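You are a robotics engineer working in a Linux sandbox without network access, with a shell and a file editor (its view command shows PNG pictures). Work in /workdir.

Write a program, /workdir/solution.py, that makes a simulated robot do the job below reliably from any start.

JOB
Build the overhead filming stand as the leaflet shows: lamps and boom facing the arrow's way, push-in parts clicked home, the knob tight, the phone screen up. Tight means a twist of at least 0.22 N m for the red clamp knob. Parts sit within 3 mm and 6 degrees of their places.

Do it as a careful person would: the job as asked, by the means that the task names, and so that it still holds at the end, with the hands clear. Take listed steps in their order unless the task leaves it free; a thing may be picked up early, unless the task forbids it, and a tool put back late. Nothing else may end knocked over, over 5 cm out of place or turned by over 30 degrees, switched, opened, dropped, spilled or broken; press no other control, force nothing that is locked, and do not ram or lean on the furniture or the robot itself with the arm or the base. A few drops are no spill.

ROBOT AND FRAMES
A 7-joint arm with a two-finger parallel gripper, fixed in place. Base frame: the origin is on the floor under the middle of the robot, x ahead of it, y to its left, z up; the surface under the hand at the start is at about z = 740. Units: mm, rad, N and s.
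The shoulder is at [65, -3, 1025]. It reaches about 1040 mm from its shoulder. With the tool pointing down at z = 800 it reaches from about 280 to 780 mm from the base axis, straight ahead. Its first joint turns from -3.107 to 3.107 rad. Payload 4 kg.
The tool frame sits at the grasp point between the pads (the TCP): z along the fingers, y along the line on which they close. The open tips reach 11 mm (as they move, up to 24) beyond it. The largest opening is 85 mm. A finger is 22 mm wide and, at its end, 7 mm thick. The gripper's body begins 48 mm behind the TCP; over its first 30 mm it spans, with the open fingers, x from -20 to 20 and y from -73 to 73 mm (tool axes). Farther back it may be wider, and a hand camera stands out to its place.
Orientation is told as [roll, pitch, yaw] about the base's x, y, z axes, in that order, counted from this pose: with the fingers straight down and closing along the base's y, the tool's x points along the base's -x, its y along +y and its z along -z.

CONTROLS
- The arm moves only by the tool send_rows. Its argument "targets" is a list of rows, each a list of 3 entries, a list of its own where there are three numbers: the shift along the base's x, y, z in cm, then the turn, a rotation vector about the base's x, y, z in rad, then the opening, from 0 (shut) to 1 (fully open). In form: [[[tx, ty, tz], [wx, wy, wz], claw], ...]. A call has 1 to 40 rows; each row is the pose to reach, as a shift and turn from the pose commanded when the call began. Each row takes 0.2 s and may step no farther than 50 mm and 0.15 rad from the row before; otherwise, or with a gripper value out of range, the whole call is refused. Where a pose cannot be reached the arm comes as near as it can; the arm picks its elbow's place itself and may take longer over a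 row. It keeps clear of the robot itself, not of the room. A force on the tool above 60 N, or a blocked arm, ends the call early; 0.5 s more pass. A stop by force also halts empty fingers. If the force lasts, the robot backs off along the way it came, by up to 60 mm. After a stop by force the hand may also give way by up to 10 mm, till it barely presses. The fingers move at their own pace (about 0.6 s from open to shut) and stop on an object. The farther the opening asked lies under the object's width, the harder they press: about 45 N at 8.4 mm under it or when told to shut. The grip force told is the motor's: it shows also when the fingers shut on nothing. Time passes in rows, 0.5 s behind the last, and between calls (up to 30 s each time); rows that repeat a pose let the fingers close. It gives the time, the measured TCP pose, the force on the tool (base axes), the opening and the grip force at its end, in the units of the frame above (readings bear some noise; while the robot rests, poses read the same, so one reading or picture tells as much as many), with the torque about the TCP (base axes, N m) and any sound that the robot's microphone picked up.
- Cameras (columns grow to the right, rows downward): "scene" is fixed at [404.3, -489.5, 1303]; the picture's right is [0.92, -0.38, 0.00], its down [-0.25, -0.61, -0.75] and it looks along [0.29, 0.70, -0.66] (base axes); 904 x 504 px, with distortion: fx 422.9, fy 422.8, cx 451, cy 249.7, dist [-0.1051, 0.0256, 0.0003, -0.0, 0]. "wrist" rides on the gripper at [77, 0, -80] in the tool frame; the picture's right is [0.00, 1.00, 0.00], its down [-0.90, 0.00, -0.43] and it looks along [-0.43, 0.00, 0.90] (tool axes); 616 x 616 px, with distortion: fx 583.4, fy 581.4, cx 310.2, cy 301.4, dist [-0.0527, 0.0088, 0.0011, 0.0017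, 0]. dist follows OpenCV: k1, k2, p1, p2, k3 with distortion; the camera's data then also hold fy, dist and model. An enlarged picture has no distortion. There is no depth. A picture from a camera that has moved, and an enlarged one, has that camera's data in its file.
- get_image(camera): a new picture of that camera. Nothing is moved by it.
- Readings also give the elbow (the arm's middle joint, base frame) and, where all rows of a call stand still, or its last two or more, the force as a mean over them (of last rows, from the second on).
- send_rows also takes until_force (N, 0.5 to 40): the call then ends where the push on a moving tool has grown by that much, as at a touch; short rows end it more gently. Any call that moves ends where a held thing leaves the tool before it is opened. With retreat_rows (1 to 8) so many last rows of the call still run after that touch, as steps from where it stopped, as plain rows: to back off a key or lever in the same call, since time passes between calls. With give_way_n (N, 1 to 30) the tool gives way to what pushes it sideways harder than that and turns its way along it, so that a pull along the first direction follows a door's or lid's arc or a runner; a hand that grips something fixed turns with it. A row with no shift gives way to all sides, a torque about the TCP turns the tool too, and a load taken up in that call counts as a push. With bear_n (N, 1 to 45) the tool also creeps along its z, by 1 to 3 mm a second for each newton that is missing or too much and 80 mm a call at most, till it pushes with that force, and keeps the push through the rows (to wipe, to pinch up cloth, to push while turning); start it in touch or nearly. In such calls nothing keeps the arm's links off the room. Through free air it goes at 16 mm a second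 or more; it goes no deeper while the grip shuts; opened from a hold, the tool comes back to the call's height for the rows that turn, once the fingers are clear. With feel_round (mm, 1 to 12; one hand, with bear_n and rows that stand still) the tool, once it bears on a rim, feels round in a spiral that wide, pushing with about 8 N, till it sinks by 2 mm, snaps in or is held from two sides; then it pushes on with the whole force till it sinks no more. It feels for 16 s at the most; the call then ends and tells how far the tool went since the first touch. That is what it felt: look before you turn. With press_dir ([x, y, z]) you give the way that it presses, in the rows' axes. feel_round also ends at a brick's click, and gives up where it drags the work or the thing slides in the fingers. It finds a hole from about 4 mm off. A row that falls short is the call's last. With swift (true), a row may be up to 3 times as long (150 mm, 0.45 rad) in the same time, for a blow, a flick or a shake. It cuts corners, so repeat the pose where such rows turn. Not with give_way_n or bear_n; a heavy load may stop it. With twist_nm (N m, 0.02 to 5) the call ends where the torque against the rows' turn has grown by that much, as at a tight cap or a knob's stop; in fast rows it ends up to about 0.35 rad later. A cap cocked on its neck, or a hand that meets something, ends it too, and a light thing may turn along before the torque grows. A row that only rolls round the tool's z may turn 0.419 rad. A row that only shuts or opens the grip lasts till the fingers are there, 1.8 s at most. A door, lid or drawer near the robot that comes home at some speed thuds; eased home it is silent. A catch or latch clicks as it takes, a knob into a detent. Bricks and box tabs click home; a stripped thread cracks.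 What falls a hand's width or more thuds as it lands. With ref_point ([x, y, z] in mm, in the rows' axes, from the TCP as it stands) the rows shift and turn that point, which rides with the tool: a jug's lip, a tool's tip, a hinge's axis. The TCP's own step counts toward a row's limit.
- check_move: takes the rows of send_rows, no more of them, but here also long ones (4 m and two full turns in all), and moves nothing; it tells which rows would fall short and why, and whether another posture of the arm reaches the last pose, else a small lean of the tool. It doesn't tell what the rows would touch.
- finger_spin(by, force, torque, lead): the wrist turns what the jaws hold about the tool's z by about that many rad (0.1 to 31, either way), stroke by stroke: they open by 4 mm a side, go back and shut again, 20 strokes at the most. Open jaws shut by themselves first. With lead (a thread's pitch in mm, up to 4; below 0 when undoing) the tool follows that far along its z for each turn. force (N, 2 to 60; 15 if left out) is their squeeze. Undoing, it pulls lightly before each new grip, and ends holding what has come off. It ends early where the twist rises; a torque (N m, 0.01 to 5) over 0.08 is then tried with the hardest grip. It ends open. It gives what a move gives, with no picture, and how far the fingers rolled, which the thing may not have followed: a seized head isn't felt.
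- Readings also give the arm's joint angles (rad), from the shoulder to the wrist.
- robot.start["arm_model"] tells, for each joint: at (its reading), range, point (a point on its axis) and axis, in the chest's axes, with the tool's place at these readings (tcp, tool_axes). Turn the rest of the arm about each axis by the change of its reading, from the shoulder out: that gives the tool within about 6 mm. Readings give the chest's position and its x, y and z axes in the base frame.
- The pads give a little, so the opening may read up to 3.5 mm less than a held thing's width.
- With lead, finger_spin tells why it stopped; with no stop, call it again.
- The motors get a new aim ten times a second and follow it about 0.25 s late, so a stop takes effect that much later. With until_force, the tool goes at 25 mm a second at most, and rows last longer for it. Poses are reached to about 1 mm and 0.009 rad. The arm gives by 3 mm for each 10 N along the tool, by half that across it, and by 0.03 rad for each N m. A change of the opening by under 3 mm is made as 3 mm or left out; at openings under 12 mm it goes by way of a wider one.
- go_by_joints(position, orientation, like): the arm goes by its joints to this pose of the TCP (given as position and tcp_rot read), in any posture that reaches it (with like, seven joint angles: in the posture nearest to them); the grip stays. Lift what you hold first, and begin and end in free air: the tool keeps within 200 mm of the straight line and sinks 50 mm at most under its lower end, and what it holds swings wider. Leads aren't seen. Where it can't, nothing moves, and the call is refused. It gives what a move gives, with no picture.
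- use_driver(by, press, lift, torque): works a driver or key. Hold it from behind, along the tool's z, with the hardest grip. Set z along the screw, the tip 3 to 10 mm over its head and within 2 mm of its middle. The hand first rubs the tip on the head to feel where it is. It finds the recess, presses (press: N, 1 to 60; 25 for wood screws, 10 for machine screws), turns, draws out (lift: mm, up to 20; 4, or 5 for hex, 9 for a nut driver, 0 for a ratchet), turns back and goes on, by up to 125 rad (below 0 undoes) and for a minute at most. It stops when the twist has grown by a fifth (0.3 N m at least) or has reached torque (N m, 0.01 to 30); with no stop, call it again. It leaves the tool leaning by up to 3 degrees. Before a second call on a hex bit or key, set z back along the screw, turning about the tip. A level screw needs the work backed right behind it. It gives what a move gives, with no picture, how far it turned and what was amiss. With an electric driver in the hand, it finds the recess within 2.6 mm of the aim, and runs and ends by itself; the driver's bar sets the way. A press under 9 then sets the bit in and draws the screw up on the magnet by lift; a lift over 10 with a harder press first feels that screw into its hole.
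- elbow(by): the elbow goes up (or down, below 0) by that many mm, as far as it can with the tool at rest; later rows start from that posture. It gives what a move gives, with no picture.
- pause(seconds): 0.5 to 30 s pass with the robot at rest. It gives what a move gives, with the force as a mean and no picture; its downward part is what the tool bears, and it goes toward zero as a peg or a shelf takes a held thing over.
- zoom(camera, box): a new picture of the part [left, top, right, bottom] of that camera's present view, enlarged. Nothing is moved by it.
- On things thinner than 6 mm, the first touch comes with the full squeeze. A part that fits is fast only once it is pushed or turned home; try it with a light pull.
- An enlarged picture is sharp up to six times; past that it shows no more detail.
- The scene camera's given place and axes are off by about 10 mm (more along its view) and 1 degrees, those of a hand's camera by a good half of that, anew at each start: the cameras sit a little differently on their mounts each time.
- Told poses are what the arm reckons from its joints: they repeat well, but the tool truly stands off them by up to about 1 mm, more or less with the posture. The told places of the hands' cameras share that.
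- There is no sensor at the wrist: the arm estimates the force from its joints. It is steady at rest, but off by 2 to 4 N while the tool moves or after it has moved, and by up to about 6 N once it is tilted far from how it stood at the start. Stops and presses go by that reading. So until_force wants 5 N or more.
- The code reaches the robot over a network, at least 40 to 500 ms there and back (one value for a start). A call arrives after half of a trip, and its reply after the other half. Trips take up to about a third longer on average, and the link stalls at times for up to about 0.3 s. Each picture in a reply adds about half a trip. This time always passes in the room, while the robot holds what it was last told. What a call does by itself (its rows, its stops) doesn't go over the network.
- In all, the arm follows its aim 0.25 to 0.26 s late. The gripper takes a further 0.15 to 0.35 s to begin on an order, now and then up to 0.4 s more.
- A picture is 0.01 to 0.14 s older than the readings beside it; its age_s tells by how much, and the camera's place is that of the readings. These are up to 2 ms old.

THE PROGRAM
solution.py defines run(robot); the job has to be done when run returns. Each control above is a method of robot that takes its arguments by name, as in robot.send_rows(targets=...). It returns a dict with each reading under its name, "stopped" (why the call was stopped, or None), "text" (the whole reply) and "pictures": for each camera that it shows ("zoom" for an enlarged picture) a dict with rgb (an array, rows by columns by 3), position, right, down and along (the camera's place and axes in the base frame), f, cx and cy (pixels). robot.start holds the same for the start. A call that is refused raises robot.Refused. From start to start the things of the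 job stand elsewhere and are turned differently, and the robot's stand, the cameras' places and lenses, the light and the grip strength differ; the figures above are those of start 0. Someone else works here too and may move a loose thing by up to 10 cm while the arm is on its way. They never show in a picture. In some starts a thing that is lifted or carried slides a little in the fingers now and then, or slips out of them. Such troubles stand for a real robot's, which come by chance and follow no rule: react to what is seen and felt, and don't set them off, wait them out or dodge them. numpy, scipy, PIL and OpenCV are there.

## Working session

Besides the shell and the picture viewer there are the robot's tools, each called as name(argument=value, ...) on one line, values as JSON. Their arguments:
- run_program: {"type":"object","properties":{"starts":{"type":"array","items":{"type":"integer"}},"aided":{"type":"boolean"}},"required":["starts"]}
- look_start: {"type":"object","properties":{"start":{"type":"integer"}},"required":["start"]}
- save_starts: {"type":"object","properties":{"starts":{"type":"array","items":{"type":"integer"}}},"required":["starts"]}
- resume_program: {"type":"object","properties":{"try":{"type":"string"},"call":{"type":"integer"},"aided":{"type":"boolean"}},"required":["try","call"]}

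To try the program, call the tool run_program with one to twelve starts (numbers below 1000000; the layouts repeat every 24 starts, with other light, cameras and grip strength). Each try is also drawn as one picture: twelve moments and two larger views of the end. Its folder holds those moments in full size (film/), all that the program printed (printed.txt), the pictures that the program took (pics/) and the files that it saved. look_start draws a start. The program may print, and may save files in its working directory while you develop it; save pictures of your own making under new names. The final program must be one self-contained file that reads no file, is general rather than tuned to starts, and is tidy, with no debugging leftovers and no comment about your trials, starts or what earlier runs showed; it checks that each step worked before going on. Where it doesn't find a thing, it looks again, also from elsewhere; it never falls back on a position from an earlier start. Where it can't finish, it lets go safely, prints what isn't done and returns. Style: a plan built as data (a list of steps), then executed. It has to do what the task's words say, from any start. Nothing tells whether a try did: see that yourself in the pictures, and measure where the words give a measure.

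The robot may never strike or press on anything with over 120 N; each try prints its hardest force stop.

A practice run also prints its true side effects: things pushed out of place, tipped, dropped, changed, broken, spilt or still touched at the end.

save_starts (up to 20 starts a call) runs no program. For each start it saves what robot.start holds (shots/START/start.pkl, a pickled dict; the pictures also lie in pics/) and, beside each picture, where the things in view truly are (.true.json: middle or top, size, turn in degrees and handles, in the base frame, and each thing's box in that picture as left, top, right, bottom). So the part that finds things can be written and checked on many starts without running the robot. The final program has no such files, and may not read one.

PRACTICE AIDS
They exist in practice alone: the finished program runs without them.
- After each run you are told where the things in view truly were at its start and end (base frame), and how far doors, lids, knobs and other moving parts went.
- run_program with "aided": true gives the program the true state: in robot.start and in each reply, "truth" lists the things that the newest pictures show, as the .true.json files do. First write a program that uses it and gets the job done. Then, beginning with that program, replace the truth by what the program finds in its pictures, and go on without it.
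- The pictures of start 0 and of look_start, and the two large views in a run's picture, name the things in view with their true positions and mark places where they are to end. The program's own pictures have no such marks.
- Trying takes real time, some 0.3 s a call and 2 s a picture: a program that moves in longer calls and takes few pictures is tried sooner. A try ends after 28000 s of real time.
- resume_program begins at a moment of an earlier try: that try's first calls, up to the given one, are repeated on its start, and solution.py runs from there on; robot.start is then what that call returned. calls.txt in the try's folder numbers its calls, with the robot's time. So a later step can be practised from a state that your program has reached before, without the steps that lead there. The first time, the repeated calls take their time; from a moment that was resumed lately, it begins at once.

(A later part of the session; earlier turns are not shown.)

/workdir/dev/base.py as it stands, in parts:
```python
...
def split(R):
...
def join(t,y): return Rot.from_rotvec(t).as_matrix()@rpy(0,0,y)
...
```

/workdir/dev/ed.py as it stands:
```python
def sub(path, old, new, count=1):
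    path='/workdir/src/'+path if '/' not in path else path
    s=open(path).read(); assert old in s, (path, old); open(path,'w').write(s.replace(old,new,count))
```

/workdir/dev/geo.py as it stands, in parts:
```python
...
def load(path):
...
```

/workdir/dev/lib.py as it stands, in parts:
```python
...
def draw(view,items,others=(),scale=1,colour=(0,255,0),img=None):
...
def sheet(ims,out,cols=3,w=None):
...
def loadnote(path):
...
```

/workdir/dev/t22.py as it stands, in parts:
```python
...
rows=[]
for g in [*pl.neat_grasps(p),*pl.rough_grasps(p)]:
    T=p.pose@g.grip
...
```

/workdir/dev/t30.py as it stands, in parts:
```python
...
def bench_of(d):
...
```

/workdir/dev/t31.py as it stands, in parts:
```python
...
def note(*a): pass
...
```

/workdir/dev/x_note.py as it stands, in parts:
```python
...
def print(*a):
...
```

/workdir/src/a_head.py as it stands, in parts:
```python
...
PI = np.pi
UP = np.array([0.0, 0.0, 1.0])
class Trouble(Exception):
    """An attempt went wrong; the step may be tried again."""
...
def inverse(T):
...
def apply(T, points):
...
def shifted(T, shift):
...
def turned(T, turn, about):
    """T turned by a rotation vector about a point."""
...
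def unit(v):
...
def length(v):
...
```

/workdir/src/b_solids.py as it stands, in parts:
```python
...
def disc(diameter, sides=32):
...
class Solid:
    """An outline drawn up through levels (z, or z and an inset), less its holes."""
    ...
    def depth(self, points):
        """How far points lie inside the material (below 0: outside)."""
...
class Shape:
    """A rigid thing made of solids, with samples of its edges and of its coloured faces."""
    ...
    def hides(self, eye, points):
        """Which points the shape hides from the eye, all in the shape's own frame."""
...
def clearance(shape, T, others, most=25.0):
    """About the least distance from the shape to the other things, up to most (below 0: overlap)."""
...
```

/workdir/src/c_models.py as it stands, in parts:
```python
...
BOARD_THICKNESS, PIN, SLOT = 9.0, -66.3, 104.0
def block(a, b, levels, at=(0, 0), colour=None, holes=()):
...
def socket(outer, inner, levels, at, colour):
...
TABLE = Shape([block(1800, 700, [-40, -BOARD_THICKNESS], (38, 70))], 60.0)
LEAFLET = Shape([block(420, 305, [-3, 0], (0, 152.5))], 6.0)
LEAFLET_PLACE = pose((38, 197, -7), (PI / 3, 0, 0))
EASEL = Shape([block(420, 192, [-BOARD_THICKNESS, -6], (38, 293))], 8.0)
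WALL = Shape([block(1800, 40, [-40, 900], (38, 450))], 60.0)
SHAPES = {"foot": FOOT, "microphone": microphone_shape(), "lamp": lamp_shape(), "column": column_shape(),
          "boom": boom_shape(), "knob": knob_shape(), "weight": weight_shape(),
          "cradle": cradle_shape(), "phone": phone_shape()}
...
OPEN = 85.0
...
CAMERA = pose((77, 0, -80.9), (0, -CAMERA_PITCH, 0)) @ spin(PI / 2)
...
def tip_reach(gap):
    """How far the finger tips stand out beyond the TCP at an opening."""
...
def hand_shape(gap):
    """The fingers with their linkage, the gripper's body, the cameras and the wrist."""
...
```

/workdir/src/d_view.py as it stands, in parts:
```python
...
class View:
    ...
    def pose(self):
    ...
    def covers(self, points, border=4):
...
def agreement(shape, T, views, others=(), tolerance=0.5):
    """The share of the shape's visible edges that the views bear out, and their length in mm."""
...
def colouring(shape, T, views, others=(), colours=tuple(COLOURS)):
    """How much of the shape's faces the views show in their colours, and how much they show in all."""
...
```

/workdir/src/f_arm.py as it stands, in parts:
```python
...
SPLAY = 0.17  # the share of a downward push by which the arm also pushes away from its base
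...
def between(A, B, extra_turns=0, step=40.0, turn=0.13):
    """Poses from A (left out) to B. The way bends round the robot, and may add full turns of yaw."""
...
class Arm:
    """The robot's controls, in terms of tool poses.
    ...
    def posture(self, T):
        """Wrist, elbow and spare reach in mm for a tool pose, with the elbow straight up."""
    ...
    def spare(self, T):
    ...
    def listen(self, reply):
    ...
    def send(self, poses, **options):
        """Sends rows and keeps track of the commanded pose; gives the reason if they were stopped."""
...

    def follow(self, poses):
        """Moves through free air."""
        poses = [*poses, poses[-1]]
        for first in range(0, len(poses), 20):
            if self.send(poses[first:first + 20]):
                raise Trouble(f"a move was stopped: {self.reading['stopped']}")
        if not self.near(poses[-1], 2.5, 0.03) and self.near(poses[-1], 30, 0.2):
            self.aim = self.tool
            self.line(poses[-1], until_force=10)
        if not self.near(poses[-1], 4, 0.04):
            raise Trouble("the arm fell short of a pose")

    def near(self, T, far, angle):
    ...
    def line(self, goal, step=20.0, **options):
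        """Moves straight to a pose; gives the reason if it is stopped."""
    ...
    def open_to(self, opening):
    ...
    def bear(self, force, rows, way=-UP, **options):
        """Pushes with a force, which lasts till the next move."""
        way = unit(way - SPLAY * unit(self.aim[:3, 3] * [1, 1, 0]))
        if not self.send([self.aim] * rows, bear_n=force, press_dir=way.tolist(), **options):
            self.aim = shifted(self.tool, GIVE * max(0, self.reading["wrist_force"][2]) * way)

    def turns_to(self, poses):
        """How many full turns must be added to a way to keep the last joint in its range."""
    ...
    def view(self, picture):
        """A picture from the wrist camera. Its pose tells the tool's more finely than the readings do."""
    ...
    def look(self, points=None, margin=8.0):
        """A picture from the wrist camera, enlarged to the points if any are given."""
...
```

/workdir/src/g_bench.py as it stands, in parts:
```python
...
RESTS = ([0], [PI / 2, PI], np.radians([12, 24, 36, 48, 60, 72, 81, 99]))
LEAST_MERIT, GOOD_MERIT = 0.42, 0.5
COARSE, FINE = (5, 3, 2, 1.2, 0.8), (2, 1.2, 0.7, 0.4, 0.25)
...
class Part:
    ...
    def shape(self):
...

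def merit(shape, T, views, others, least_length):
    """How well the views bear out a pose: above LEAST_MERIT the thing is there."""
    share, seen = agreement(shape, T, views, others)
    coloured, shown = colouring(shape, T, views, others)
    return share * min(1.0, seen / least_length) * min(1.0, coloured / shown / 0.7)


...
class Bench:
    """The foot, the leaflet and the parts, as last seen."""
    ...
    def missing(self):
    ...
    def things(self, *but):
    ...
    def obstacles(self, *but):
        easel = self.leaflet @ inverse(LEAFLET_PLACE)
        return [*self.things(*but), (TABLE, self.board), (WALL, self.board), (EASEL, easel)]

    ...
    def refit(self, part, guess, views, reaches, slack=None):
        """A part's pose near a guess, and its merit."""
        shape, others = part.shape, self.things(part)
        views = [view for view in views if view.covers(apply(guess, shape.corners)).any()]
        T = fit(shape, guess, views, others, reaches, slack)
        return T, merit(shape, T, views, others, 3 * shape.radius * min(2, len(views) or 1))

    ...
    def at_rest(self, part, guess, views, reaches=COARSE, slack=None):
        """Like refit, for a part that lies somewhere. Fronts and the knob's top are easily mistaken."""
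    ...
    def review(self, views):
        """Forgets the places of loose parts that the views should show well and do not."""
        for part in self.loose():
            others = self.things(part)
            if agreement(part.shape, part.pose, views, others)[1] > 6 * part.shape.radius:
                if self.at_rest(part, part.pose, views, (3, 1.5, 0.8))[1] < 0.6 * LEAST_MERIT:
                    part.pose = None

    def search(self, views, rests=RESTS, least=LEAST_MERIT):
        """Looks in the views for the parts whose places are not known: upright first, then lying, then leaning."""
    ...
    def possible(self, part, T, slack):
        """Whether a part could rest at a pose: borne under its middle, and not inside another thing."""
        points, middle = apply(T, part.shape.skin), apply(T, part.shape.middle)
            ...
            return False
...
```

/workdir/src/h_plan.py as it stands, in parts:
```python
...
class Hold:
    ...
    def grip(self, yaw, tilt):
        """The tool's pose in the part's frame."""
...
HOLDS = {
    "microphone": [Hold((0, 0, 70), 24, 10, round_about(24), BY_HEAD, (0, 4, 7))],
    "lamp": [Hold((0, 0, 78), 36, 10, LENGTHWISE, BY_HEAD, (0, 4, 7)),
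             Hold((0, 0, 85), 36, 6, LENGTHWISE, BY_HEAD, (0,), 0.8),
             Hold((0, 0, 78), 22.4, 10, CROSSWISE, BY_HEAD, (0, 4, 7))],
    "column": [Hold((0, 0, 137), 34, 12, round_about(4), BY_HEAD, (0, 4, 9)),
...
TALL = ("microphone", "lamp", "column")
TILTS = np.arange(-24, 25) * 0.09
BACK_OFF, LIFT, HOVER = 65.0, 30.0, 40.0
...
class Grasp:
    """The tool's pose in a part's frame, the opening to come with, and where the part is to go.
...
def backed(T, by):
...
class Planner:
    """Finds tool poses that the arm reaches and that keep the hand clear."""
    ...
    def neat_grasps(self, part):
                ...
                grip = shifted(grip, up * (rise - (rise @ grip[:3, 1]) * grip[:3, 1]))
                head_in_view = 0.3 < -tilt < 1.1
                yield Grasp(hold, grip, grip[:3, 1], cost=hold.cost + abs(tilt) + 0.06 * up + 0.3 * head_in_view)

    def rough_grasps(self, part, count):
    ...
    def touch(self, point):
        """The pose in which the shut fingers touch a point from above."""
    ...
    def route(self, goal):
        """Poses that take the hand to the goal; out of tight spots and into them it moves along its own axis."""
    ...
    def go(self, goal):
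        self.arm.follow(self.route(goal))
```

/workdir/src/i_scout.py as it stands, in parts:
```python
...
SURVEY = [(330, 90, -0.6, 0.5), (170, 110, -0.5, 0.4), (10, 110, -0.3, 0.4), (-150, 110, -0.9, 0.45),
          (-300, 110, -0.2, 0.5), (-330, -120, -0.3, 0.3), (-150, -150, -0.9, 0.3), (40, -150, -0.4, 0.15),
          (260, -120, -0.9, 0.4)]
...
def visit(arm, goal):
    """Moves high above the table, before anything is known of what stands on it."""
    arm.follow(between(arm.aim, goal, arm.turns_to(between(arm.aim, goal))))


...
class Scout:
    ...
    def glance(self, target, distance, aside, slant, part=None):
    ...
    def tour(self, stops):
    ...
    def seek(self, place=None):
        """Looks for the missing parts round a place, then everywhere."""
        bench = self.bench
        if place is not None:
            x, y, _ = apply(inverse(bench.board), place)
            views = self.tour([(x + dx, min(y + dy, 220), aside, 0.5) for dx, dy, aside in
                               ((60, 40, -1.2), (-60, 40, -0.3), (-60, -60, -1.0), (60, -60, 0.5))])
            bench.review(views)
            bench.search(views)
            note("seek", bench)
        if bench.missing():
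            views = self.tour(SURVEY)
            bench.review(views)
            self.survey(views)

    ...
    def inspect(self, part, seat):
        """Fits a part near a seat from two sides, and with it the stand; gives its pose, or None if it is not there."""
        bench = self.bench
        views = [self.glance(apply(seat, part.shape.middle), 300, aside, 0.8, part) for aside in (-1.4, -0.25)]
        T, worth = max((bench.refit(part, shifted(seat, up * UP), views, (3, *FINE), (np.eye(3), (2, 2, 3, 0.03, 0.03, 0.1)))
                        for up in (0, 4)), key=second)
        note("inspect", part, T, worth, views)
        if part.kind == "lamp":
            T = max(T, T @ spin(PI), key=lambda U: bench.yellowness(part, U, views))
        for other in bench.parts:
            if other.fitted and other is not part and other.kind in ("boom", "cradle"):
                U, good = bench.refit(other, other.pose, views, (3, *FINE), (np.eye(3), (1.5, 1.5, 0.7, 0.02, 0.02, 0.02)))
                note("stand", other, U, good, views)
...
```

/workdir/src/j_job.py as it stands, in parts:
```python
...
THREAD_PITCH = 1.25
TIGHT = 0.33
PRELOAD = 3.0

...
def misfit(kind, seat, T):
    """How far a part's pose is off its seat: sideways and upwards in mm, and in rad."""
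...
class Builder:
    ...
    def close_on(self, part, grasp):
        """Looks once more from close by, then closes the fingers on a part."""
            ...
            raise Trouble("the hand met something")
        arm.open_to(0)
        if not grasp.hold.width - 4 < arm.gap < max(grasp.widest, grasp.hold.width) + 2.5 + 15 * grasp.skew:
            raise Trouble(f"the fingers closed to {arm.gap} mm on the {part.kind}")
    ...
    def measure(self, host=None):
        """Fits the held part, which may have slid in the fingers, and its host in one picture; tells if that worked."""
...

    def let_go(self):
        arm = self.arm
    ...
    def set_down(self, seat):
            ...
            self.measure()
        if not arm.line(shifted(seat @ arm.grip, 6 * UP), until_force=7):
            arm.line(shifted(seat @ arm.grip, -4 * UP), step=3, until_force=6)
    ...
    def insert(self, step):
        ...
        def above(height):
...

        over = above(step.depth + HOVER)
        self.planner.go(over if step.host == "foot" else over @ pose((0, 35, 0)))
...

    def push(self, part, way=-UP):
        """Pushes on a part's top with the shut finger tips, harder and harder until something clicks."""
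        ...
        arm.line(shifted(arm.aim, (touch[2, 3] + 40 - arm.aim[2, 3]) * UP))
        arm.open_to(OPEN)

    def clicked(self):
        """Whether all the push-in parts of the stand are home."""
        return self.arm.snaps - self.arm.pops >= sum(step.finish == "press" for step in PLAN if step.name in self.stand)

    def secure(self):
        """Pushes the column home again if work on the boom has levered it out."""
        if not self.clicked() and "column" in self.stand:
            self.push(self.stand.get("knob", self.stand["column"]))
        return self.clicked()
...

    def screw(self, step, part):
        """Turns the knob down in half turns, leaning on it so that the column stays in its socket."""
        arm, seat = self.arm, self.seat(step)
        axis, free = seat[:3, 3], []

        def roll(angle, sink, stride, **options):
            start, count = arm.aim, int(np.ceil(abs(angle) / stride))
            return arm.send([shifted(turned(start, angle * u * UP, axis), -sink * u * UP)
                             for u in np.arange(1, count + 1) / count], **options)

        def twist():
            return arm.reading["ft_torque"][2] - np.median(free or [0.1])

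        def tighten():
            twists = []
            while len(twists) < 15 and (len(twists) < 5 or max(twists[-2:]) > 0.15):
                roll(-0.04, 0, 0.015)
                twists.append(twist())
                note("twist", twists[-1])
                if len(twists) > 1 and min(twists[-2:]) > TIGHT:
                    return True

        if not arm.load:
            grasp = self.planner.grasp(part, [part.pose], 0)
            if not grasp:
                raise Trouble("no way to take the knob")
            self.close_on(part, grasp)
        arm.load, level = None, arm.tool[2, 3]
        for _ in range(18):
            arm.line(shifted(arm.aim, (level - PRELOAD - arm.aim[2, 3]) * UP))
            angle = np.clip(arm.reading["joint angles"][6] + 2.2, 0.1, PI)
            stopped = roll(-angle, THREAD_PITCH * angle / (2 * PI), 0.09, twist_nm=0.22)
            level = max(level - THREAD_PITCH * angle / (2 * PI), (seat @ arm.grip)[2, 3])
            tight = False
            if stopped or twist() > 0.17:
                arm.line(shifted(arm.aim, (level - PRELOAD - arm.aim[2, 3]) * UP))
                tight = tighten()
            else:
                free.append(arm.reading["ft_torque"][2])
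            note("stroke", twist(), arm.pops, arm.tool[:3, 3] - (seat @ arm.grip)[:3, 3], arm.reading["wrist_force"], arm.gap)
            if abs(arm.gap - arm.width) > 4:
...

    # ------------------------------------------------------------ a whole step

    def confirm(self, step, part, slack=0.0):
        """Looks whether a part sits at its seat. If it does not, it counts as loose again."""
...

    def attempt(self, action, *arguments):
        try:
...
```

```bash
cd /workdir; cp -r src old/src_018; python3 - <<'E'
exec(open('dev/ed.py').read())
# --- easel as a solid wedge
sub('c_models.py','EASEL = Shape([block(420, 192, [-BOARD_THICKNESS, -6], (38, 293))], 8.0)\n',
 'EASEL = Shape([Solid([[0, -3], [94, -167], [305, -3]], [-210, 210])], 8.0)\nEASEL_PLACE = pose(turn=unit(np.ones(3)) * 2 * PI / 3)\n')
sub('g_bench.py','''        easel = self.leaflet @ inverse(LEAFLET_PLACE)
        return [*self.things(*but), (TABLE, self.board), (WALL, self.board), (EASEL, easel)]''',
'''        return [*self.things(*but), (TABLE, self.board), (WALL, self.board), (EASEL, self.leaflet @ EASEL_PLACE)]''')
# --- merit
sub('g_bench.py','''def merit(shape, T, views, others, least_length):
    """How well the views bear out a pose: above LEAST_MERIT the thing is there."""
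    share, seen = agreement(shape, T, views, others)
    coloured, shown = colouring(shape, T, views, others)
    return share * min(1.0, seen / least_length) * min(1.0, coloured / shown / 0.7)
''','''def merit(shape, T, views, others):
    """How well the views bear out a pose: above LEAST_MERIT the thing is there."""
    shares, seen = np.array([agreement(shape, T, [view], others) for view in views] or [(0, 0)]).T
    coloured, shown = colouring(shape, T, views, others)
    enough = np.sort(seen)[-2:].mean() / (3 * shape.radius)
    return shares @ seen / max(seen.sum(), 1e-6) * min(1.0, enough) * min(1.0, coloured / shown / 0.7)
''')
sub('g_bench.py','''view.covers(apply(guess, shape.corners)).any()]''','''view.covers(apply(guess, shape.points[::10])).any()]''')
sub('g_bench.py','''merit(shape, T, views, others, 3 * shape.radius * min(2, len(views) or 1))''','''merit(shape, T, views, others)''')
sub('g_bench.py','''            others = self.things(part)
            if agreement(part.shape, part.pose, views, others)[1] > 6 * part.shape.radius:
                if self.at_rest(part, part.pose, views, (3, 1.5, 0.8))[1] < 0.6 * LEAST_MERIT:
                    part.pose = None
''','''            close = [view for view in views if length(part.middle - view.pose[:3, 3]) < 540]
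            if agreement(part.shape, part.pose, close, self.things(part))[1] > 6 * part.shape.radius:
                if self.at_rest(part, part.pose, close, (3, 1.5, 0.8))[1] < 0.6 * LEAST_MERIT:
                    part.pose = None
''')
# --- seeking: doubtful finds count only once the whole table has been searched
sub('i_scout.py','''        bench = self.bench
        if place is not None:
            x, y, _ = apply(inverse(bench.board), place)
            views = self.tour([(x + dx, min(y + dy, 220), aside, 0.5) for dx, dy, aside in
                               ((60, 40, -1.2), (-60, 40, -0.3), (-60, -60, -1.0), (60, -60, 0.5))])
            bench.review(views)
            bench.search(views)
            note("seek", bench)
        if bench.missing():
            views = self.tour(SURVEY)
            bench.review(views)
''','''        bench, views = self.bench, []
        if place is not None:
            x, y, _ = apply(inverse(bench.board), place)
            views = self.tour([(x + dx, min(y + dy, 220), aside, 0.5) for dx, dy, aside in
                               ((60, 40, -1.2), (-60, 40, -0.3), (-60, -60, -1.0), (60, -60, 0.5))])
            bench.review(views)
            bench.search(views, RESTS[:2], GOOD_MERIT)
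            note("seek", bench)
        if bench.missing():
            views += self.tour(SURVEY)
            bench.review(views)
''')
# --- inspect: tooth phase, and further views
sub('i_scout.py','''        """Fits a part near a seat from two sides, and with it the stand; gives its pose, or None if it is not there."""
        bench = self.bench
        views = [self.glance(apply(seat, part.shape.middle), 300, aside, 0.8, part) for aside in (-1.4, -0.25)]
        T, worth = max((bench.refit(part, shifted(seat, up * UP), views, (3, *FINE), (np.eye(3), (2, 2, 3, 0.03, 0.03, 0.1)))
                        for up in (0, 4)), key=second)
        note("inspect", part, T, worth, views)
''','''        """Fits a part near a seat from two sides, and with it the stand; gives its pose, or None if it is not there."""
        bench, slack = self.bench, (np.eye(3), (2, 2, 3, 0.03, 0.03, 0.1))
        yaws = (0, PI / 18, -PI / 18) if part.kind == "knob" else (0,)
        for sides, slant in (((-1.4, -0.25), 0.8), ((-0.8, 0.6), 0.6)):
            views = [self.glance(apply(seat, part.shape.middle), 300, aside, slant, part) for aside in sides]
            T, worth = max((bench.refit(part, seat @ pose((0, 0, up), (0, 0, yaw)), views, (3, *FINE), slack)
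                            for up in (0, 4) for yaw in yaws), key=second)
            note("inspect", part, T, worth, views)
            if worth > LEAST_MERIT:
                break
''')
# --- elbow and falling short
sub('f_arm.py','''    def follow(self, poses):
        """Moves through free air."""
        poses = [*poses, poses[-1]]
        for first in range(0, len(poses), 20):
            if self.send(poses[first:first + 20]):
                raise Trouble(f"a move was stopped: {self.reading['stopped']}")
        if not self.near(poses[-1], 2.5, 0.03) and self.near(poses[-1], 30, 0.2):
            self.aim = self.tool
            self.line(poses[-1], until_force=10)
        if not self.near(poses[-1], 4, 0.04):
            raise Trouble("the arm fell short of a pose")
''','''    def raise_elbow(self):
        """Brings the elbow back up, as turning the tool makes it wander to the side."""
        for _ in range(4):
            height = self.reading["elbow"][2]
            sag = self.posture(self.aim)[1][2] - height
            if sag > 45:
                self.reading = self.listen(self.robot.elbow(by=float(sag)))
            if self.reading["elbow"][2] < height + 10:
                break

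    def follow(self, poses):
        """Moves through free air; tells whether the arm got there."""
        poses = [*poses, poses[-1]]
        for first in range(0, len(poses), 20):
            some = poses[first:first + 20]
            self.raise_elbow()
            if self.send(some):
                raise Trouble(f"a move was stopped: {self.reading['stopped']}")
            if self.aim is not some[-1] and not self.near(some[-1], 8, 0.015):
                break
        if not self.near(poses[-1], 2.5, 0.03) and self.near(poses[-1], 30, 0.2):
            self.aim = self.tool
            self.line(poses[-1], until_force=10)
        return self.near(poses[-1], 4, 0.04)
''')
sub('h_plan.py','''        self.arm.follow(self.route(goal))
''','''        if not any(self.arm.follow(self.route(goal)) for _ in range(3)):
            raise Trouble("the arm fell short of a pose")
''')
sub('i_scout.py','''    arm.follow(between(arm.aim, goal, arm.turns_to(between(arm.aim, goal))))
''','''    return any(arm.follow(between(arm.aim, goal, arm.turns_to(between(arm.aim, goal)))) for _ in range(2))
''')
# --- bear without splay
sub('f_arm.py','''        way = unit(way - SPLAY * unit(self.aim[:3, 3] * [1, 1, 0]))
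''','')
sub('j_job.py','''        arm.open_to(0)
        self.planner.go(shifted(touch, 25 * UP))''','''        way = unit(way - SPLAY * unit(touch[:3, 3] * [1, 1, 0]))
        arm.open_to(0)
        self.planner.go(shifted(touch, 25 * UP))''')
# --- grasps that keep the lower end in view
sub('h_plan.py','''                head_in_view = 0.3 < -tilt < 1.1
                yield Grasp(hold, grip, grip[:3, 1], cost=hold.cost + abs(tilt) + 0.06 * up + 0.3 * head_in_view)
''','''                cost = hold.cost + abs(tilt - 0.18 * (part.kind in TALL)) + 0.06 * up
                end_hidden = part.kind in TALL and 0.1 < -tilt < 1.0
                yield Grasp(hold, grip, grip[:3, 1], cost=cost + 0.7 * end_hidden)
''')
E
grep -n "def measure" -A22 src/j_job.py | head -5; python3 - <<'E'
exec(open('/workdir/dev/lib.py').read())
for k in TALL:
    h=HOLDS[k][-1 if k=='lamp' else 0]; sh=SHAPES[k]
    print(k,[(round(t,2),int((~sh.hides(apply(h.grip(h.yaws[0],t),CAMERA[:3,3]),sh.points[sh.points[:,2]<13])).mean()*100)) for t in TILTS[10:30]])
E
```

```text
87:    def measure(self, host=None):
88-        """Fits the held part, which may have slid in the fingers, and its host in one picture; tells if that worked."""
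89-        arm, bench, part = self.arm, self.bench, self.arm.load
90-        view = arm.look(apply(arm.aim @ inverse(arm.grip), part.shape.corners), 22)
91-        tool = view.hand[0][1]
microphone [(np.float64(-1.26), 46), (np.float64(-1.17), 43), (np.float64(-1.08), 43), (np.float64(-0.99), 42), (np.float64(-0.9), 42), (np.float64(-0.81), 40), (np.float64(-0.72), 39), (np.float64(-0.63), 38), (np.float64(-0.54), 37), (np.float64(-0.45), 34), (np.float64(-0.36), 34), (np.float64(-0.27), 32), (np.float64(-0.18), 30), (np.float64(-0.09), 26), (np.float64(0.0), 24), (np.float64(0.09), 18), (np.float64(0.18), 12), (np.float64(0.27), 11), (np.float64(0.36), 11), (np.float64(0.45), 6)]
lamp [(np.float64(-1.26), 39), (np.float64(-1.17), 39), (np.float64(-1.08), 39), (np.float64(-0.99), 39), (np.float64(-0.9), 39), (np.float64(-0.81), 38), (np.float64(-0.72), 38), (np.float64(-0.63), 38), (np.float64(-0.54), 38), (np.float64(-0.45), 38), (np.float64(-0.36), 38), (np.float64(-0.27), 38), (np.float64(-0.18), 38), (np.float64(-0.09), 36), (np.float64(0.0), 33), (np.float64(0.09), 33), (np.float64(0.18), 32), (np.float64(0.27), 22), (np.float64(0.36), 0), (np.float64(0.45), 0)]
column [(np.float64(-1.26), 31), (np.float64(-1.17), 31), (np.float64(-1.08), 20), (np.float64(-0.99), 20), (np.float64(-0.9), 20), (np.float64(-0.81), 20), (np.float64(-0.72), 20), (np.float64(-0.63), 20), (np.float64(-0.54), 20), (np.float64(-0.45), 20), (np.float64(-0.36), 20), (np.float64(-0.27), 20), (np.float64(-0.18), 20), (np.float64(-0.09), 20), (np.float64(0.0), 20), (np.float64(0.09), 20), (np.float64(0.18), 20), (np.float64(0.27), 20), (np.float64(0.36), 20), (np.float64(0.45), 20)]
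```

```bash
cd /workdir; python3 - <<'E'
exec(open('/workdir/dev/lib.py').read())
for k,j in (('microphone',0),('lamp',0),('lamp',2),('column',0),('column',1)):
    h=HOLDS[k][j]; sh=SHAPES[k]
    print(k,h.width,' '.join(f"{t:.2f}:{int((~sh.hides(apply(h.grip(h.yaws[0],t),CAMERA[:3,3]),sh.points[sh.points[:,2]<13])).mean()*100)}" for t in TILTS[21:46]))
E
```

```text
microphone 24 -0.27:32 -0.18:30 -0.09:26 0.00:24 0.09:18 0.18:12 0.27:11 0.36:11 0.45:6 0.54:0 0.63:0 0.72:0 0.81:0 0.90:5 0.99:11 1.08:11 1.17:12 1.26:18 1.35:24 1.44:26 1.53:30 1.62:32 1.71:34 1.80:34 1.89:37
lamp 36 -0.27:38 -0.18:38 -0.09:36 0.00:33 0.09:33 0.18:32 0.27:29 0.36:27 0.45:17 0.54:0 0.63:0 0.72:0 0.81:0 0.90:14 0.99:27 1.08:29 1.17:32 1.26:33 1.35:33 1.44:36 1.53:38 1.62:38 1.71:38 1.80:38 1.89:38
lamp 22.4 -0.27:38 -0.18:38 -0.09:36 0.00:33 0.09:33 0.18:32 0.27:22 0.36:0 0.45:0 0.54:0 0.63:0 0.72:0 0.81:0 0.90:0 0.99:0 1.08:21 1.17:32 1.26:33 1.35:33 1.44:36 1.53:38 1.62:38 1.71:38 1.80:38 1.89:38
column 34 -0.27:20 -0.18:20 -0.09:20 0.00:20 0.09:20 0.18:20 0.27:20 0.36:20 0.45:20 0.54:0 0.63:0 0.72:0 0.81:0 0.90:20 0.99:20 1.08:20 1.17:20 1.26:20 1.35:20 1.44:20 1.53:20 1.62:20 1.71:20 1.80:20 1.89:20
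column 20 -0.27:20 -0.18:20 -0.09:20 0.00:20 0.09:20 0.18:20 0.27:20 0.36:20 0.45:20 0.54:0 0.63:0 0.72:0 0.81:0 0.90:20 0.99:20 1.08:20 1.17:20 1.26:20 1.35:20 1.44:20 1.53:20 1.62:20 1.71:20 1.80:20 1.89:20
```

```bash
cd /workdir; python3 - <<'E'
exec(open('dev/ed.py').read())
sub('h_plan.py','abs(tilt - 0.18 * (part.kind in TALL))','abs(tilt + 0.18 * (part.kind in TALL))')
sub('h_plan.py','0.1 < -tilt < 1.0','0.15 < tilt < 1.15')
s=open('src/j_job.py').read()
a=s.index('    def measure(self'); b=s.index('    def let_go(self')
s=s[:a]+'''    def measure(self, host=None, doubt=1.07):
        """Fits the held part and its host in one picture; tells if that worked.

        The part is taken to have slid in the fingers, or to have swung in them, only if that fits
        the picture better; for a swing, by the factor doubt.
        """
        arm, bench, part = self.arm, self.bench, self.arm.load
        view = arm.look(apply(arm.aim @ inverse(arm.grip), part.shape.corners), 22)
        tool = view.hand[0][1]

        def best(guesses, reaches, slide, swing):
            slack = tool[:3, :3], (slide, 0.7, slide, 0.01, swing, 0.015)
            return max((bench.refit(part, guess, [view], reaches, slack) for guess in guesses), key=second)

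        part.pose = tool @ inverse(arm.grip)
        T, worth = best([part.pose], FINE, 1, 0.015)
        slid = best([shifted(T, by * unit(tool[:3, 2] - UP)) for by in range(-4, 21, 4)], (4, 3, *FINE), 4, 0.015)
        T, worth = slid if slid[1] > 1.07 * worth else (T, worth)
        swung = best([turned(T, by * tool[:3, 1], tool[:3, 3]) for by in (0, 0.12, -0.12, 0.3, -0.3)], (4, 3, *FINE), 3, 0.15)
        end_hidden = part.kind in TALL and part.shape.hides(apply(inverse(T), view.pose[:3, 3]), 8.2 * np.c_[disc(2, 8), np.ones(8)]).all()
        T, worth = swung if swung[1] > (STRONG_DOUBT if end_hidden else doubt) * worth else (T, worth)
        note("in hand", part, T, worth, [view])
        if worth < 0.7 * LEAST_MERIT:
            return False
        part.pose, arm.grip = T, inverse(T) @ tool
        if host:
            T, worth = bench.refit(host, host.pose, [view], FINE, (np.eye(3), (1, 1, 0.3, 0.001, 0.001, 0.004)))
            note("host", host, T, worth, [view])
            host.pose = T if worth > 0.7 * LEAST_MERIT else host.pose
        return True

'''+s[b:]
a=s.index('        over = above(step.depth + HOVER)'); b=s.index('    def push(self')
s=s[:a]+'''        pressed = step.finish == "press"
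        rim = step.short + (max(3, (step.depth - step.short) / 2) if pressed else 3)
        over = above(step.depth + HOVER)
        self.planner.go(over if step.host == "foot" else over @ pose((0, 35, 0)))
        for spiral in (4, 5, 7):
            if not self.measure(host):
                raise Trouble(f"the {step.kind} is not seen in the hand")
            arm.line(above(step.depth + HOVER))
            arm.line(above(step.depth + 4), until_force=7)
            self.measure(host, STRONG_DOUBT)
            arm.line(above(step.depth + 2), until_force=7)
            arm.line(above(step.short - 2), step=5, until_force=7)
            note("lowered", height())
            if height() > rim:
                arm.bear(12, 5, feel_round=spiral)
                arm.line(arm.tool)
                note("felt", height())
            self.measure(host, STRONG_DOUBT)
            aside, up, turn = misfit(step.kind, self.seat(step), part.pose)
            note("misfit", aside, up, turn)
            if up < rim + 0.5 and aside < 2 + 6 * pressed and turn < 0.1 + 0.1 * pressed:
                return
            arm.line(shifted(arm.aim, (step.depth - up + HOVER) * UP))
        raise Trouble(f"the {step.kind} did not go in")

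'''+s[b:]
a=s.index('    def screw(self'); b=s.index('    # ------------------------------------------------------------ a whole step')
s=s[:a]+'''    def screw(self, step, part):
        """Turns the knob down in half turns, leaning on it so that the column stays in its socket.

        The torque reading wanders while the arm moves, but its fall as the fingers open is the true twist.
        """
        arm, seat = self.arm, self.seat(step)
        axis, at_ease = seat[:3, 3], []

        def roll(angle, sink, stride, **options):
            start, count = arm.aim, int(abs(angle) / stride) + 1
            return arm.send([shifted(turned(start, angle * u * UP, axis), -sink * u * UP)
                             for u in np.arange(1, count + 1) / count], **options)

        def torque():
            return arm.reading["ft_torque"][2]

        def twist():
            return torque() - np.median(at_ease or [0.1])

        def lean():
            arm.line(shifted(arm.aim, (level - PRELOAD - arm.aim[2, 3]) * UP))

        def tighten():
            twists = [0, 0]
            while len(twists) < 17 and min(twists[-2:]) < TIGHT + 0.04 and (len(twists) < 6 or max(twists[-2:]) > 0.15):
                roll(-0.04, 0, 0.015)
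                twists.append(twist())
                note("twist", twists[-1])

        if not arm.load:
            grasp = self.planner.grasp(part, [part.pose], 0)
            if not grasp:
                raise Trouble("no way to take the knob")
            self.close_on(part, grasp)
        arm.load, level, held = None, arm.tool[2, 3], 0.0
        for _ in range(26):
            lean()
            if held > SNUG:
                tighten()
            else:
                angle = np.clip(arm.reading["joint angles"][6] + 2.2, 0.1, PI)
                stopped = roll(-angle, THREAD_PITCH * angle / (2 * PI), 0.09, twist_nm=0.22)
                level = max(level - THREAD_PITCH * angle / (2 * PI), (seat @ arm.grip)[2, 3])
                if stopped or twist() > 0.17:
                    lean()
                    tighten()
            if abs(arm.gap - arm.width) > 4:
                break
            held = torque()
            arm.open_to(arm.width + 12)
            held -= torque()
            at_ease.append(torque())
            note("stroke", held, arm.pops, arm.tool[:3, 3] - (seat @ arm.grip)[:3, 3], arm.reading["wrist_force"], arm.gap)
            if held > TIGHT:
                arm.line(backed(arm.aim, BACK_OFF))
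                return
            arm.line(shifted(arm.aim, np.r_[axis[:2], level] - arm.aim[:3, 3]))
            roll(np.round((1.5 - arm.reading["joint angles"][6]) / (PI / 6)) * PI / 6, 0, 0.3)
            arm.open_to(0)
        raise Trouble("the knob did not get tight")

'''+s[b:]
s=s.replace('TIGHT = 0.33\n','SNUG, TIGHT = 0.12, 0.32\nSTRONG_DOUBT = 1.3\n')
a=s.index('        arm.open_to(OPEN)\n        if part:'); b=s.index('    def attempt(self')
s=s[:a]+'''        arm.open_to(OPEN)
        if part and not part.fitted:
            part.pose = None
        part = part or next((lost for lost in self.bench.missing() if lost.kind == step.kind), None)
        if part and part.kind == step.kind:
            self.confirm(step, part, step.short + 2)
        if self.bench.missing():
            self.scout.seek(place)

'''+s[b:]
open('src/j_job.py','w').write(s)
E
sed -i 's/^        if not arm.line(shifted(seat @ arm.grip, 6 \* UP), until_force=7):/&/' src/j_job.py; export OMP_NUM_THREADS=1; sed -i 's/pl.rough_grasps(p)/pl.rough_grasps(p,20000)/' dev/t22.py; timeout 500 python3 dev/t22.py | cut -c1-220 | head -16
```

```text
[575.    92.69 750.42] rpy [  0.02   0.06 -90.  ] [769.36  54.13 743.55] rpy [ 60.02   0.02 -90.1 ] [988.36 282.21 753.44] rpy [ 64.12 -90.   -65.31] in leaflet frame [-229.944   78.769 -116.901] shoulder [  59.9    0.  
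w36 skew 0.27 z [ 0.67 -0.23 -0.71] x [-0.69  0.17 -0.71] y [ 0.28  0.96 -0.04] spare -6 cl [ 20.   -4.4   6.   20.  -13.4] own -5.2
w36 skew 0.19 z [ 0.89 -0.21 -0.41] x [ 0.41 -0.01  0.91] y [-0.19 -0.98  0.08] spare 41 cl [ 14.4  -5.7 -10.   20.  -13.4] own -9.7
w36 skew 0.42 z [ 0.78 -0.26 -0.57] x [-0.48  0.33 -0.81] y [0.4  0.91 0.13] spare 12 cl [ 13.4  -0.9 -13.9  20.  -10.7] own -5.9
w36 skew 0.36 z [ 0.79 -0.36 -0.5 ] x [-0.5   0.1  -0.86] y [ 0.36  0.93 -0.1 ] spare -7 cl [  5.6   3.9 -14.8  20.  -10.2] own -5.8
w36 skew 0.19 z [ 0.64 -0.17 -0.75] x [-0.74  0.13 -0.66] y [ 0.21  0.98 -0.04] spare -5 cl [ 20.   -7.2   4.9  20.  -14.8] own -6.4
w36 skew 0.45 z [ 0.85 -0.45 -0.26] x [0.32 0.05 0.95] y [-0.41 -0.89  0.19] spare -5 cl [ -6.1   0.6 -15.   20.  -14.8] own 2.7
w36 skew 0.33 z [ 0.85 -0.32 -0.41] x [-0.4   0.1  -0.91] y [ 0.34  0.94 -0.04] spare 16 cl [-15.7   1.2 -15.5  20.   -9.7] own -6.0
w36 skew 0.14 z [ 0.69 -0.13 -0.71] x [-0.7   0.08 -0.71] y [ 0.15  0.99 -0.04] spare 16 cl [ 20.  -10.6   4.4  20.  -16.7] own -6.4
w36 skew 0.37 z [ 0.74 -0.23 -0.63] x [ 0.56 -0.31  0.77] y [-0.37 -0.92 -0.1 ] spare 5 cl [ 20.   -6.3   7.   20.  -17. ] own -8.9
w36 skew 0.48 z [ 0.85 -0.45 -0.28] x [-0.23  0.16 -0.96] y [0.48 0.88 0.04] spare -13 cl [-14.8   1.3 -15.5  20.  -17.9] own 3.1
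w36 skew 0.15 z [ 0.73 -0.14 -0.67] x [-0.67  0.09 -0.74] y [ 0.16  0.99 -0.02] spare 18 cl [ 20.   -8.   -0.7  20.  -18.1] own -9.6
w36 skew 0.46 z [ 0.84 -0.43 -0.32] x [-0.28  0.15 -0.95] y [0.46 0.89 0.  ] spare -7 cl [-16.8   0.4 -15.3  20.  -18.2] own 3.2
w36 skew 0.40 z [ 0.83 -0.4  -0.39] x [-0.46 -0.08 -0.89] y [ 0.32  0.91 -0.25] spare 9 cl [-15.1  -5.3 -15.4  20.  -18.7] own 2.6
w36 skew 0.47 z [ 0.81 -0.41 -0.42] x [ 0.35 -0.22  0.91] y [-0.47 -0.88 -0.04] spare 2 cl [ 12.2  -3.4 -10.6  20.  -18.9] own 2.0
w36 skew 0.15 z [ 0.95 -0.15 -0.26] x [ 0.25 -0.09  0.96] y [-0.16 -0.99 -0.04] spare 57 cl [-10.   -5.2 -15.5  20.  -19.2] own -9.9
```

```bash
cd /workdir; cat > dev/t33.py <<'E'
exec(open('/workdir/dev/t30.py').read().split("if __name__")[0])
d=loadnote('runs/018_start0/n002.pkl'); b=bench_of(d); V=d['views']
ims=[]
for k in (4,14,3,15):
    v=V[k]; g=copy.copy(v); g.rgb=(255*(v.rgb/255.)**.6).astype(np.uint8)
    ims.append(draw(g,[(EASEL,b.leaflet@EASEL_PLACE)],(),1.3))
sheet(ims,'dev/m1.png',2)
E
python3 dev/t33.py
```

```text
(no output)
```

View /workdir/dev/m1.png

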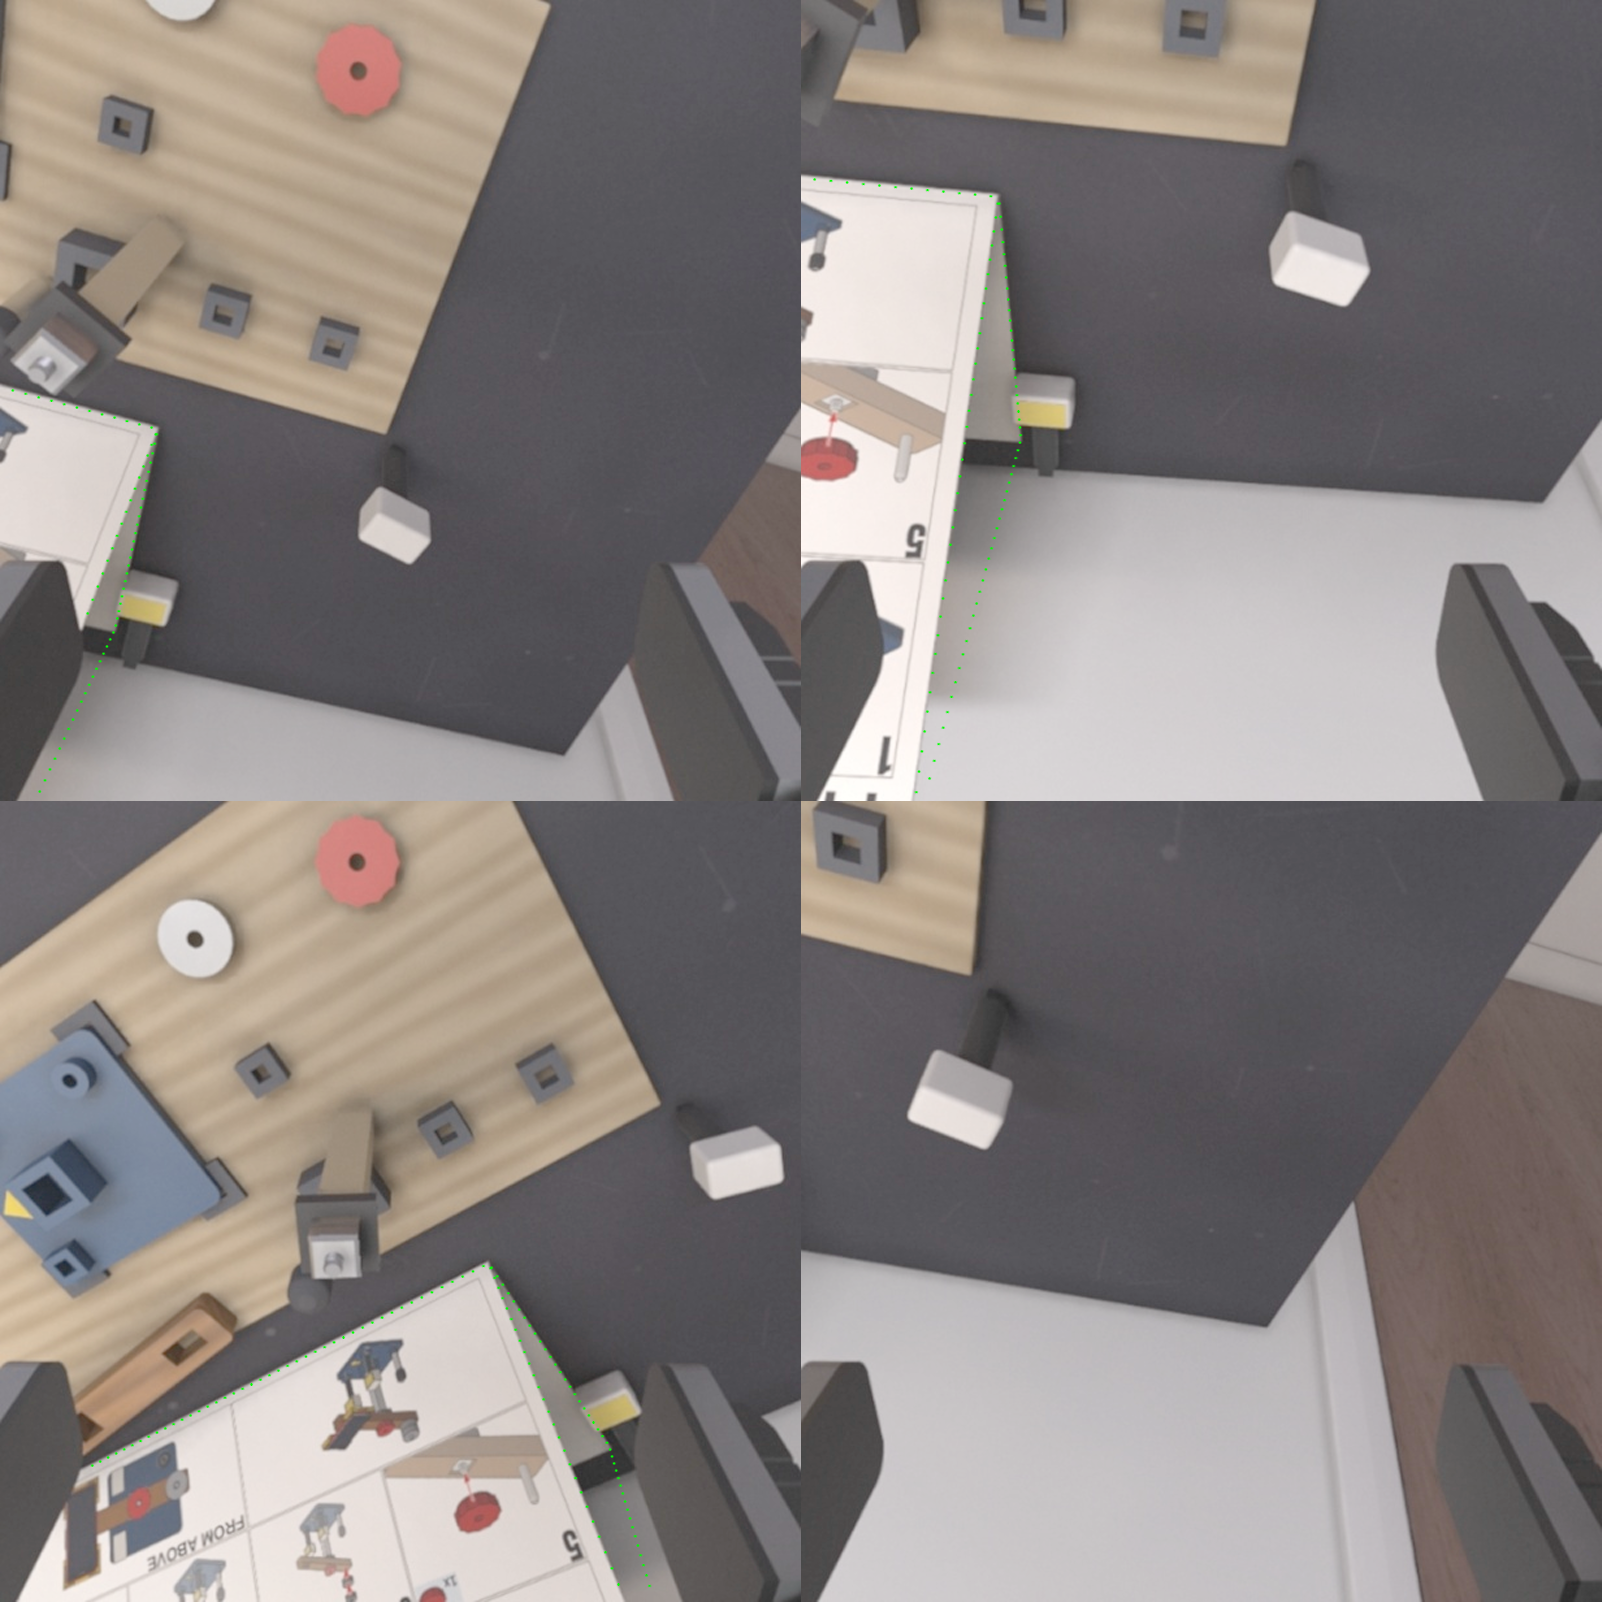

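```bash
cd /workdir; python3 - <<'E'
exec(open('dev/ed.py').read())
sub('c_models.py','EASEL = Shape([Solid([[0, -3], [94, -167], [305, -3]], [-210, 210])], 8.0)\nEASEL_PLACE = pose(turn=unit(np.ones(3)) * 2 * PI / 3)\n',
 'EASEL = Shape([block(420, 192, [-BOARD_THICKNESS, -6], (38, 293))], 8.0)\nUNDER_LEAFLET = Solid([[0, -3], [94, -167], [305, -3]], [-210, 210])  # in the order y, z, x of the leaflet\n')
sub('g_bench.py','''        return [*self.things(*but), (TABLE, self.board), (WALL, self.board), (EASEL, self.leaflet @ EASEL_PLACE)]''','''        easel = self.leaflet @ inverse(LEAFLET_PLACE)
        return [*self.things(*but), (TABLE, self.board), (WALL, self.board), (EASEL, easel)]''')
sub('g_bench.py','''            return False
        far = np.min(''','''            return False
        if (UNDER_LEAFLET.depth(apply(inverse(self.leaflet), points)[:, [1, 2, 0]]) > 0).mean() > 0.4:
            return False
        far = np.min(''')
sub('g_bench.py','borne under its middle, and not inside another thing.','borne under its middle, not inside another thing nor behind the leaflet.')
E
cat > dev/t34.py <<'E'
exec(open('/workdir/dev/lib.py').read())
def note(*a): pass
C=pickle.load(open('dev/calib.pkl','rb'))
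class R:
    def __init__(s,n): s.start=pickle.load(open(f'shots/{n}/start.pkl','rb'))
s=0
F,m,L=C[s]; b=Bench(F); b.leaflet=L; arm=Arm(R(s)); pl=Planner(arm,b)
for p,(k,T) in zip(b.parts[1:],pickle.load(open(f'dev/bench{s}.pkl','rb'))[-10:]): p.pose=T
p=[q for q in b.parts if q.kind=='lamp' and q.pose[2,2]<.5][0]
hold=HOLDS['lamp'][1]
def margins(x,yaw,back=BACK_OFF):
    sq=hold.grip(yaw,x[0]); rise=p.pose[2,:3]
    g=turned(sq,x[1]*rise+x[2]*unit(np.cross(rise,sq[:3,1])),hold.centre)@pose(x[3:6]*30); T=p.pose@g
    way=[backed(T,k) for k in np.linspace(0,back,4)]
    H=hand_shape(85); c=apply(inverse(g),hold.centre)
    return dict(spare=min(arm.spare(U) for U in (*way,shifted(T,LIFT*UP))), leaf=min(clearance(H,U,[(LEAFLET,L)],15) for U in way)-2,
      fixed=min(clearance(H,U,[o for o in b.obstacles(p) if o[0] is not LEAFLET],15) for U in way)-.5, own=min(clearance(H,U,[(p.shape,p.pose)],15) for U in way)-2.5,
      x=9-abs(c[0]), z=tip_reach(36)-c[2], skew=(0.6-np.hypot(x[1],x[2]))*30),T,c
rng=np.random.default_rng(int(sys.argv[1]))
for yaw in hold.yaws:
    best=max(((min(margins(x,yaw)[0].values()),x) for x in np.c_[rng.uniform(-PI,PI,150),rng.normal(0,.2,(150,5))]),key=lambda a:a[0])
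    for it in range(900):
        x=best[1]+rng.normal(0,1,6)*rng.choice([.15,.05,.02]); v=min(margins(x,yaw)[0].values())
        if v>best[0]: best=v,x
    M,T,c=margins(best[1],yaw); print(round(best[0],1),{k:round(float(v),1) for k,v in M.items()},best[1].round(2),'centre',c.round(1),'z',T[:3,2].round(2),'x',T[:3,0].round(2),flush=True)
E
export OMP_NUM_THREADS=1; (timeout 500 python3 dev/t34.py 1 > /tmp/a.txt &  timeout 500 python3 dev/t34.py 2 > /tmp/b.txt; wait); cat /tmp/a.txt /tmp/b.txt
```

```text
-7.0 {'spare': -7.0, 'leaf': -5.6, 'fixed': -6.7, 'own': 8.4, 'x': -6.4, 'z': 2.1, 'skew': 3.9} [ 0.73  0.01  0.47 -0.51  0.38 -0.13] centre [ 15.4 -11.5  21.4] z [ 0.74 -0.31 -0.6 ] x [-0.67 -0.33 -0.66]
-8.2 {'spare': -7.6, 'leaf': -8.2, 'fixed': -7.9, 'own': 9.7, 'x': -8.2, 'z': 19.9, 'skew': 5.8} [-0.57 -0.17 -0.37  0.57 -0.28  0.46] centre [-17.2   8.3   3.7] z [ 0.81 -0.35 -0.48] x [0.56 0.2  0.8 ]
-15.7 {'spare': -9.5, 'leaf': -11.7, 'fixed': -15.7, 'own': 12.5, 'x': -2.6, 'z': 0.4, 'skew': 16.6} [-0.41  0.05 -0.    0.39 -0.1  -0.19] centre [-11.6   3.   23.2] z [0.92 0.02 0.4 ] x [ 0.4   0.01 -0.92]
-4.8 {'spare': -3.4, 'leaf': -4.8, 'fixed': -1.8, 'own': 8.4, 'x': -2.5, 'z': -4.6, 'skew': 6.1} [-0.66 -0.12 -0.38  0.38 -0.47 -0.35] centre [-11.5  14.2  28.2] z [ 0.76 -0.34 -0.56] x [0.63 0.2  0.75]
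```

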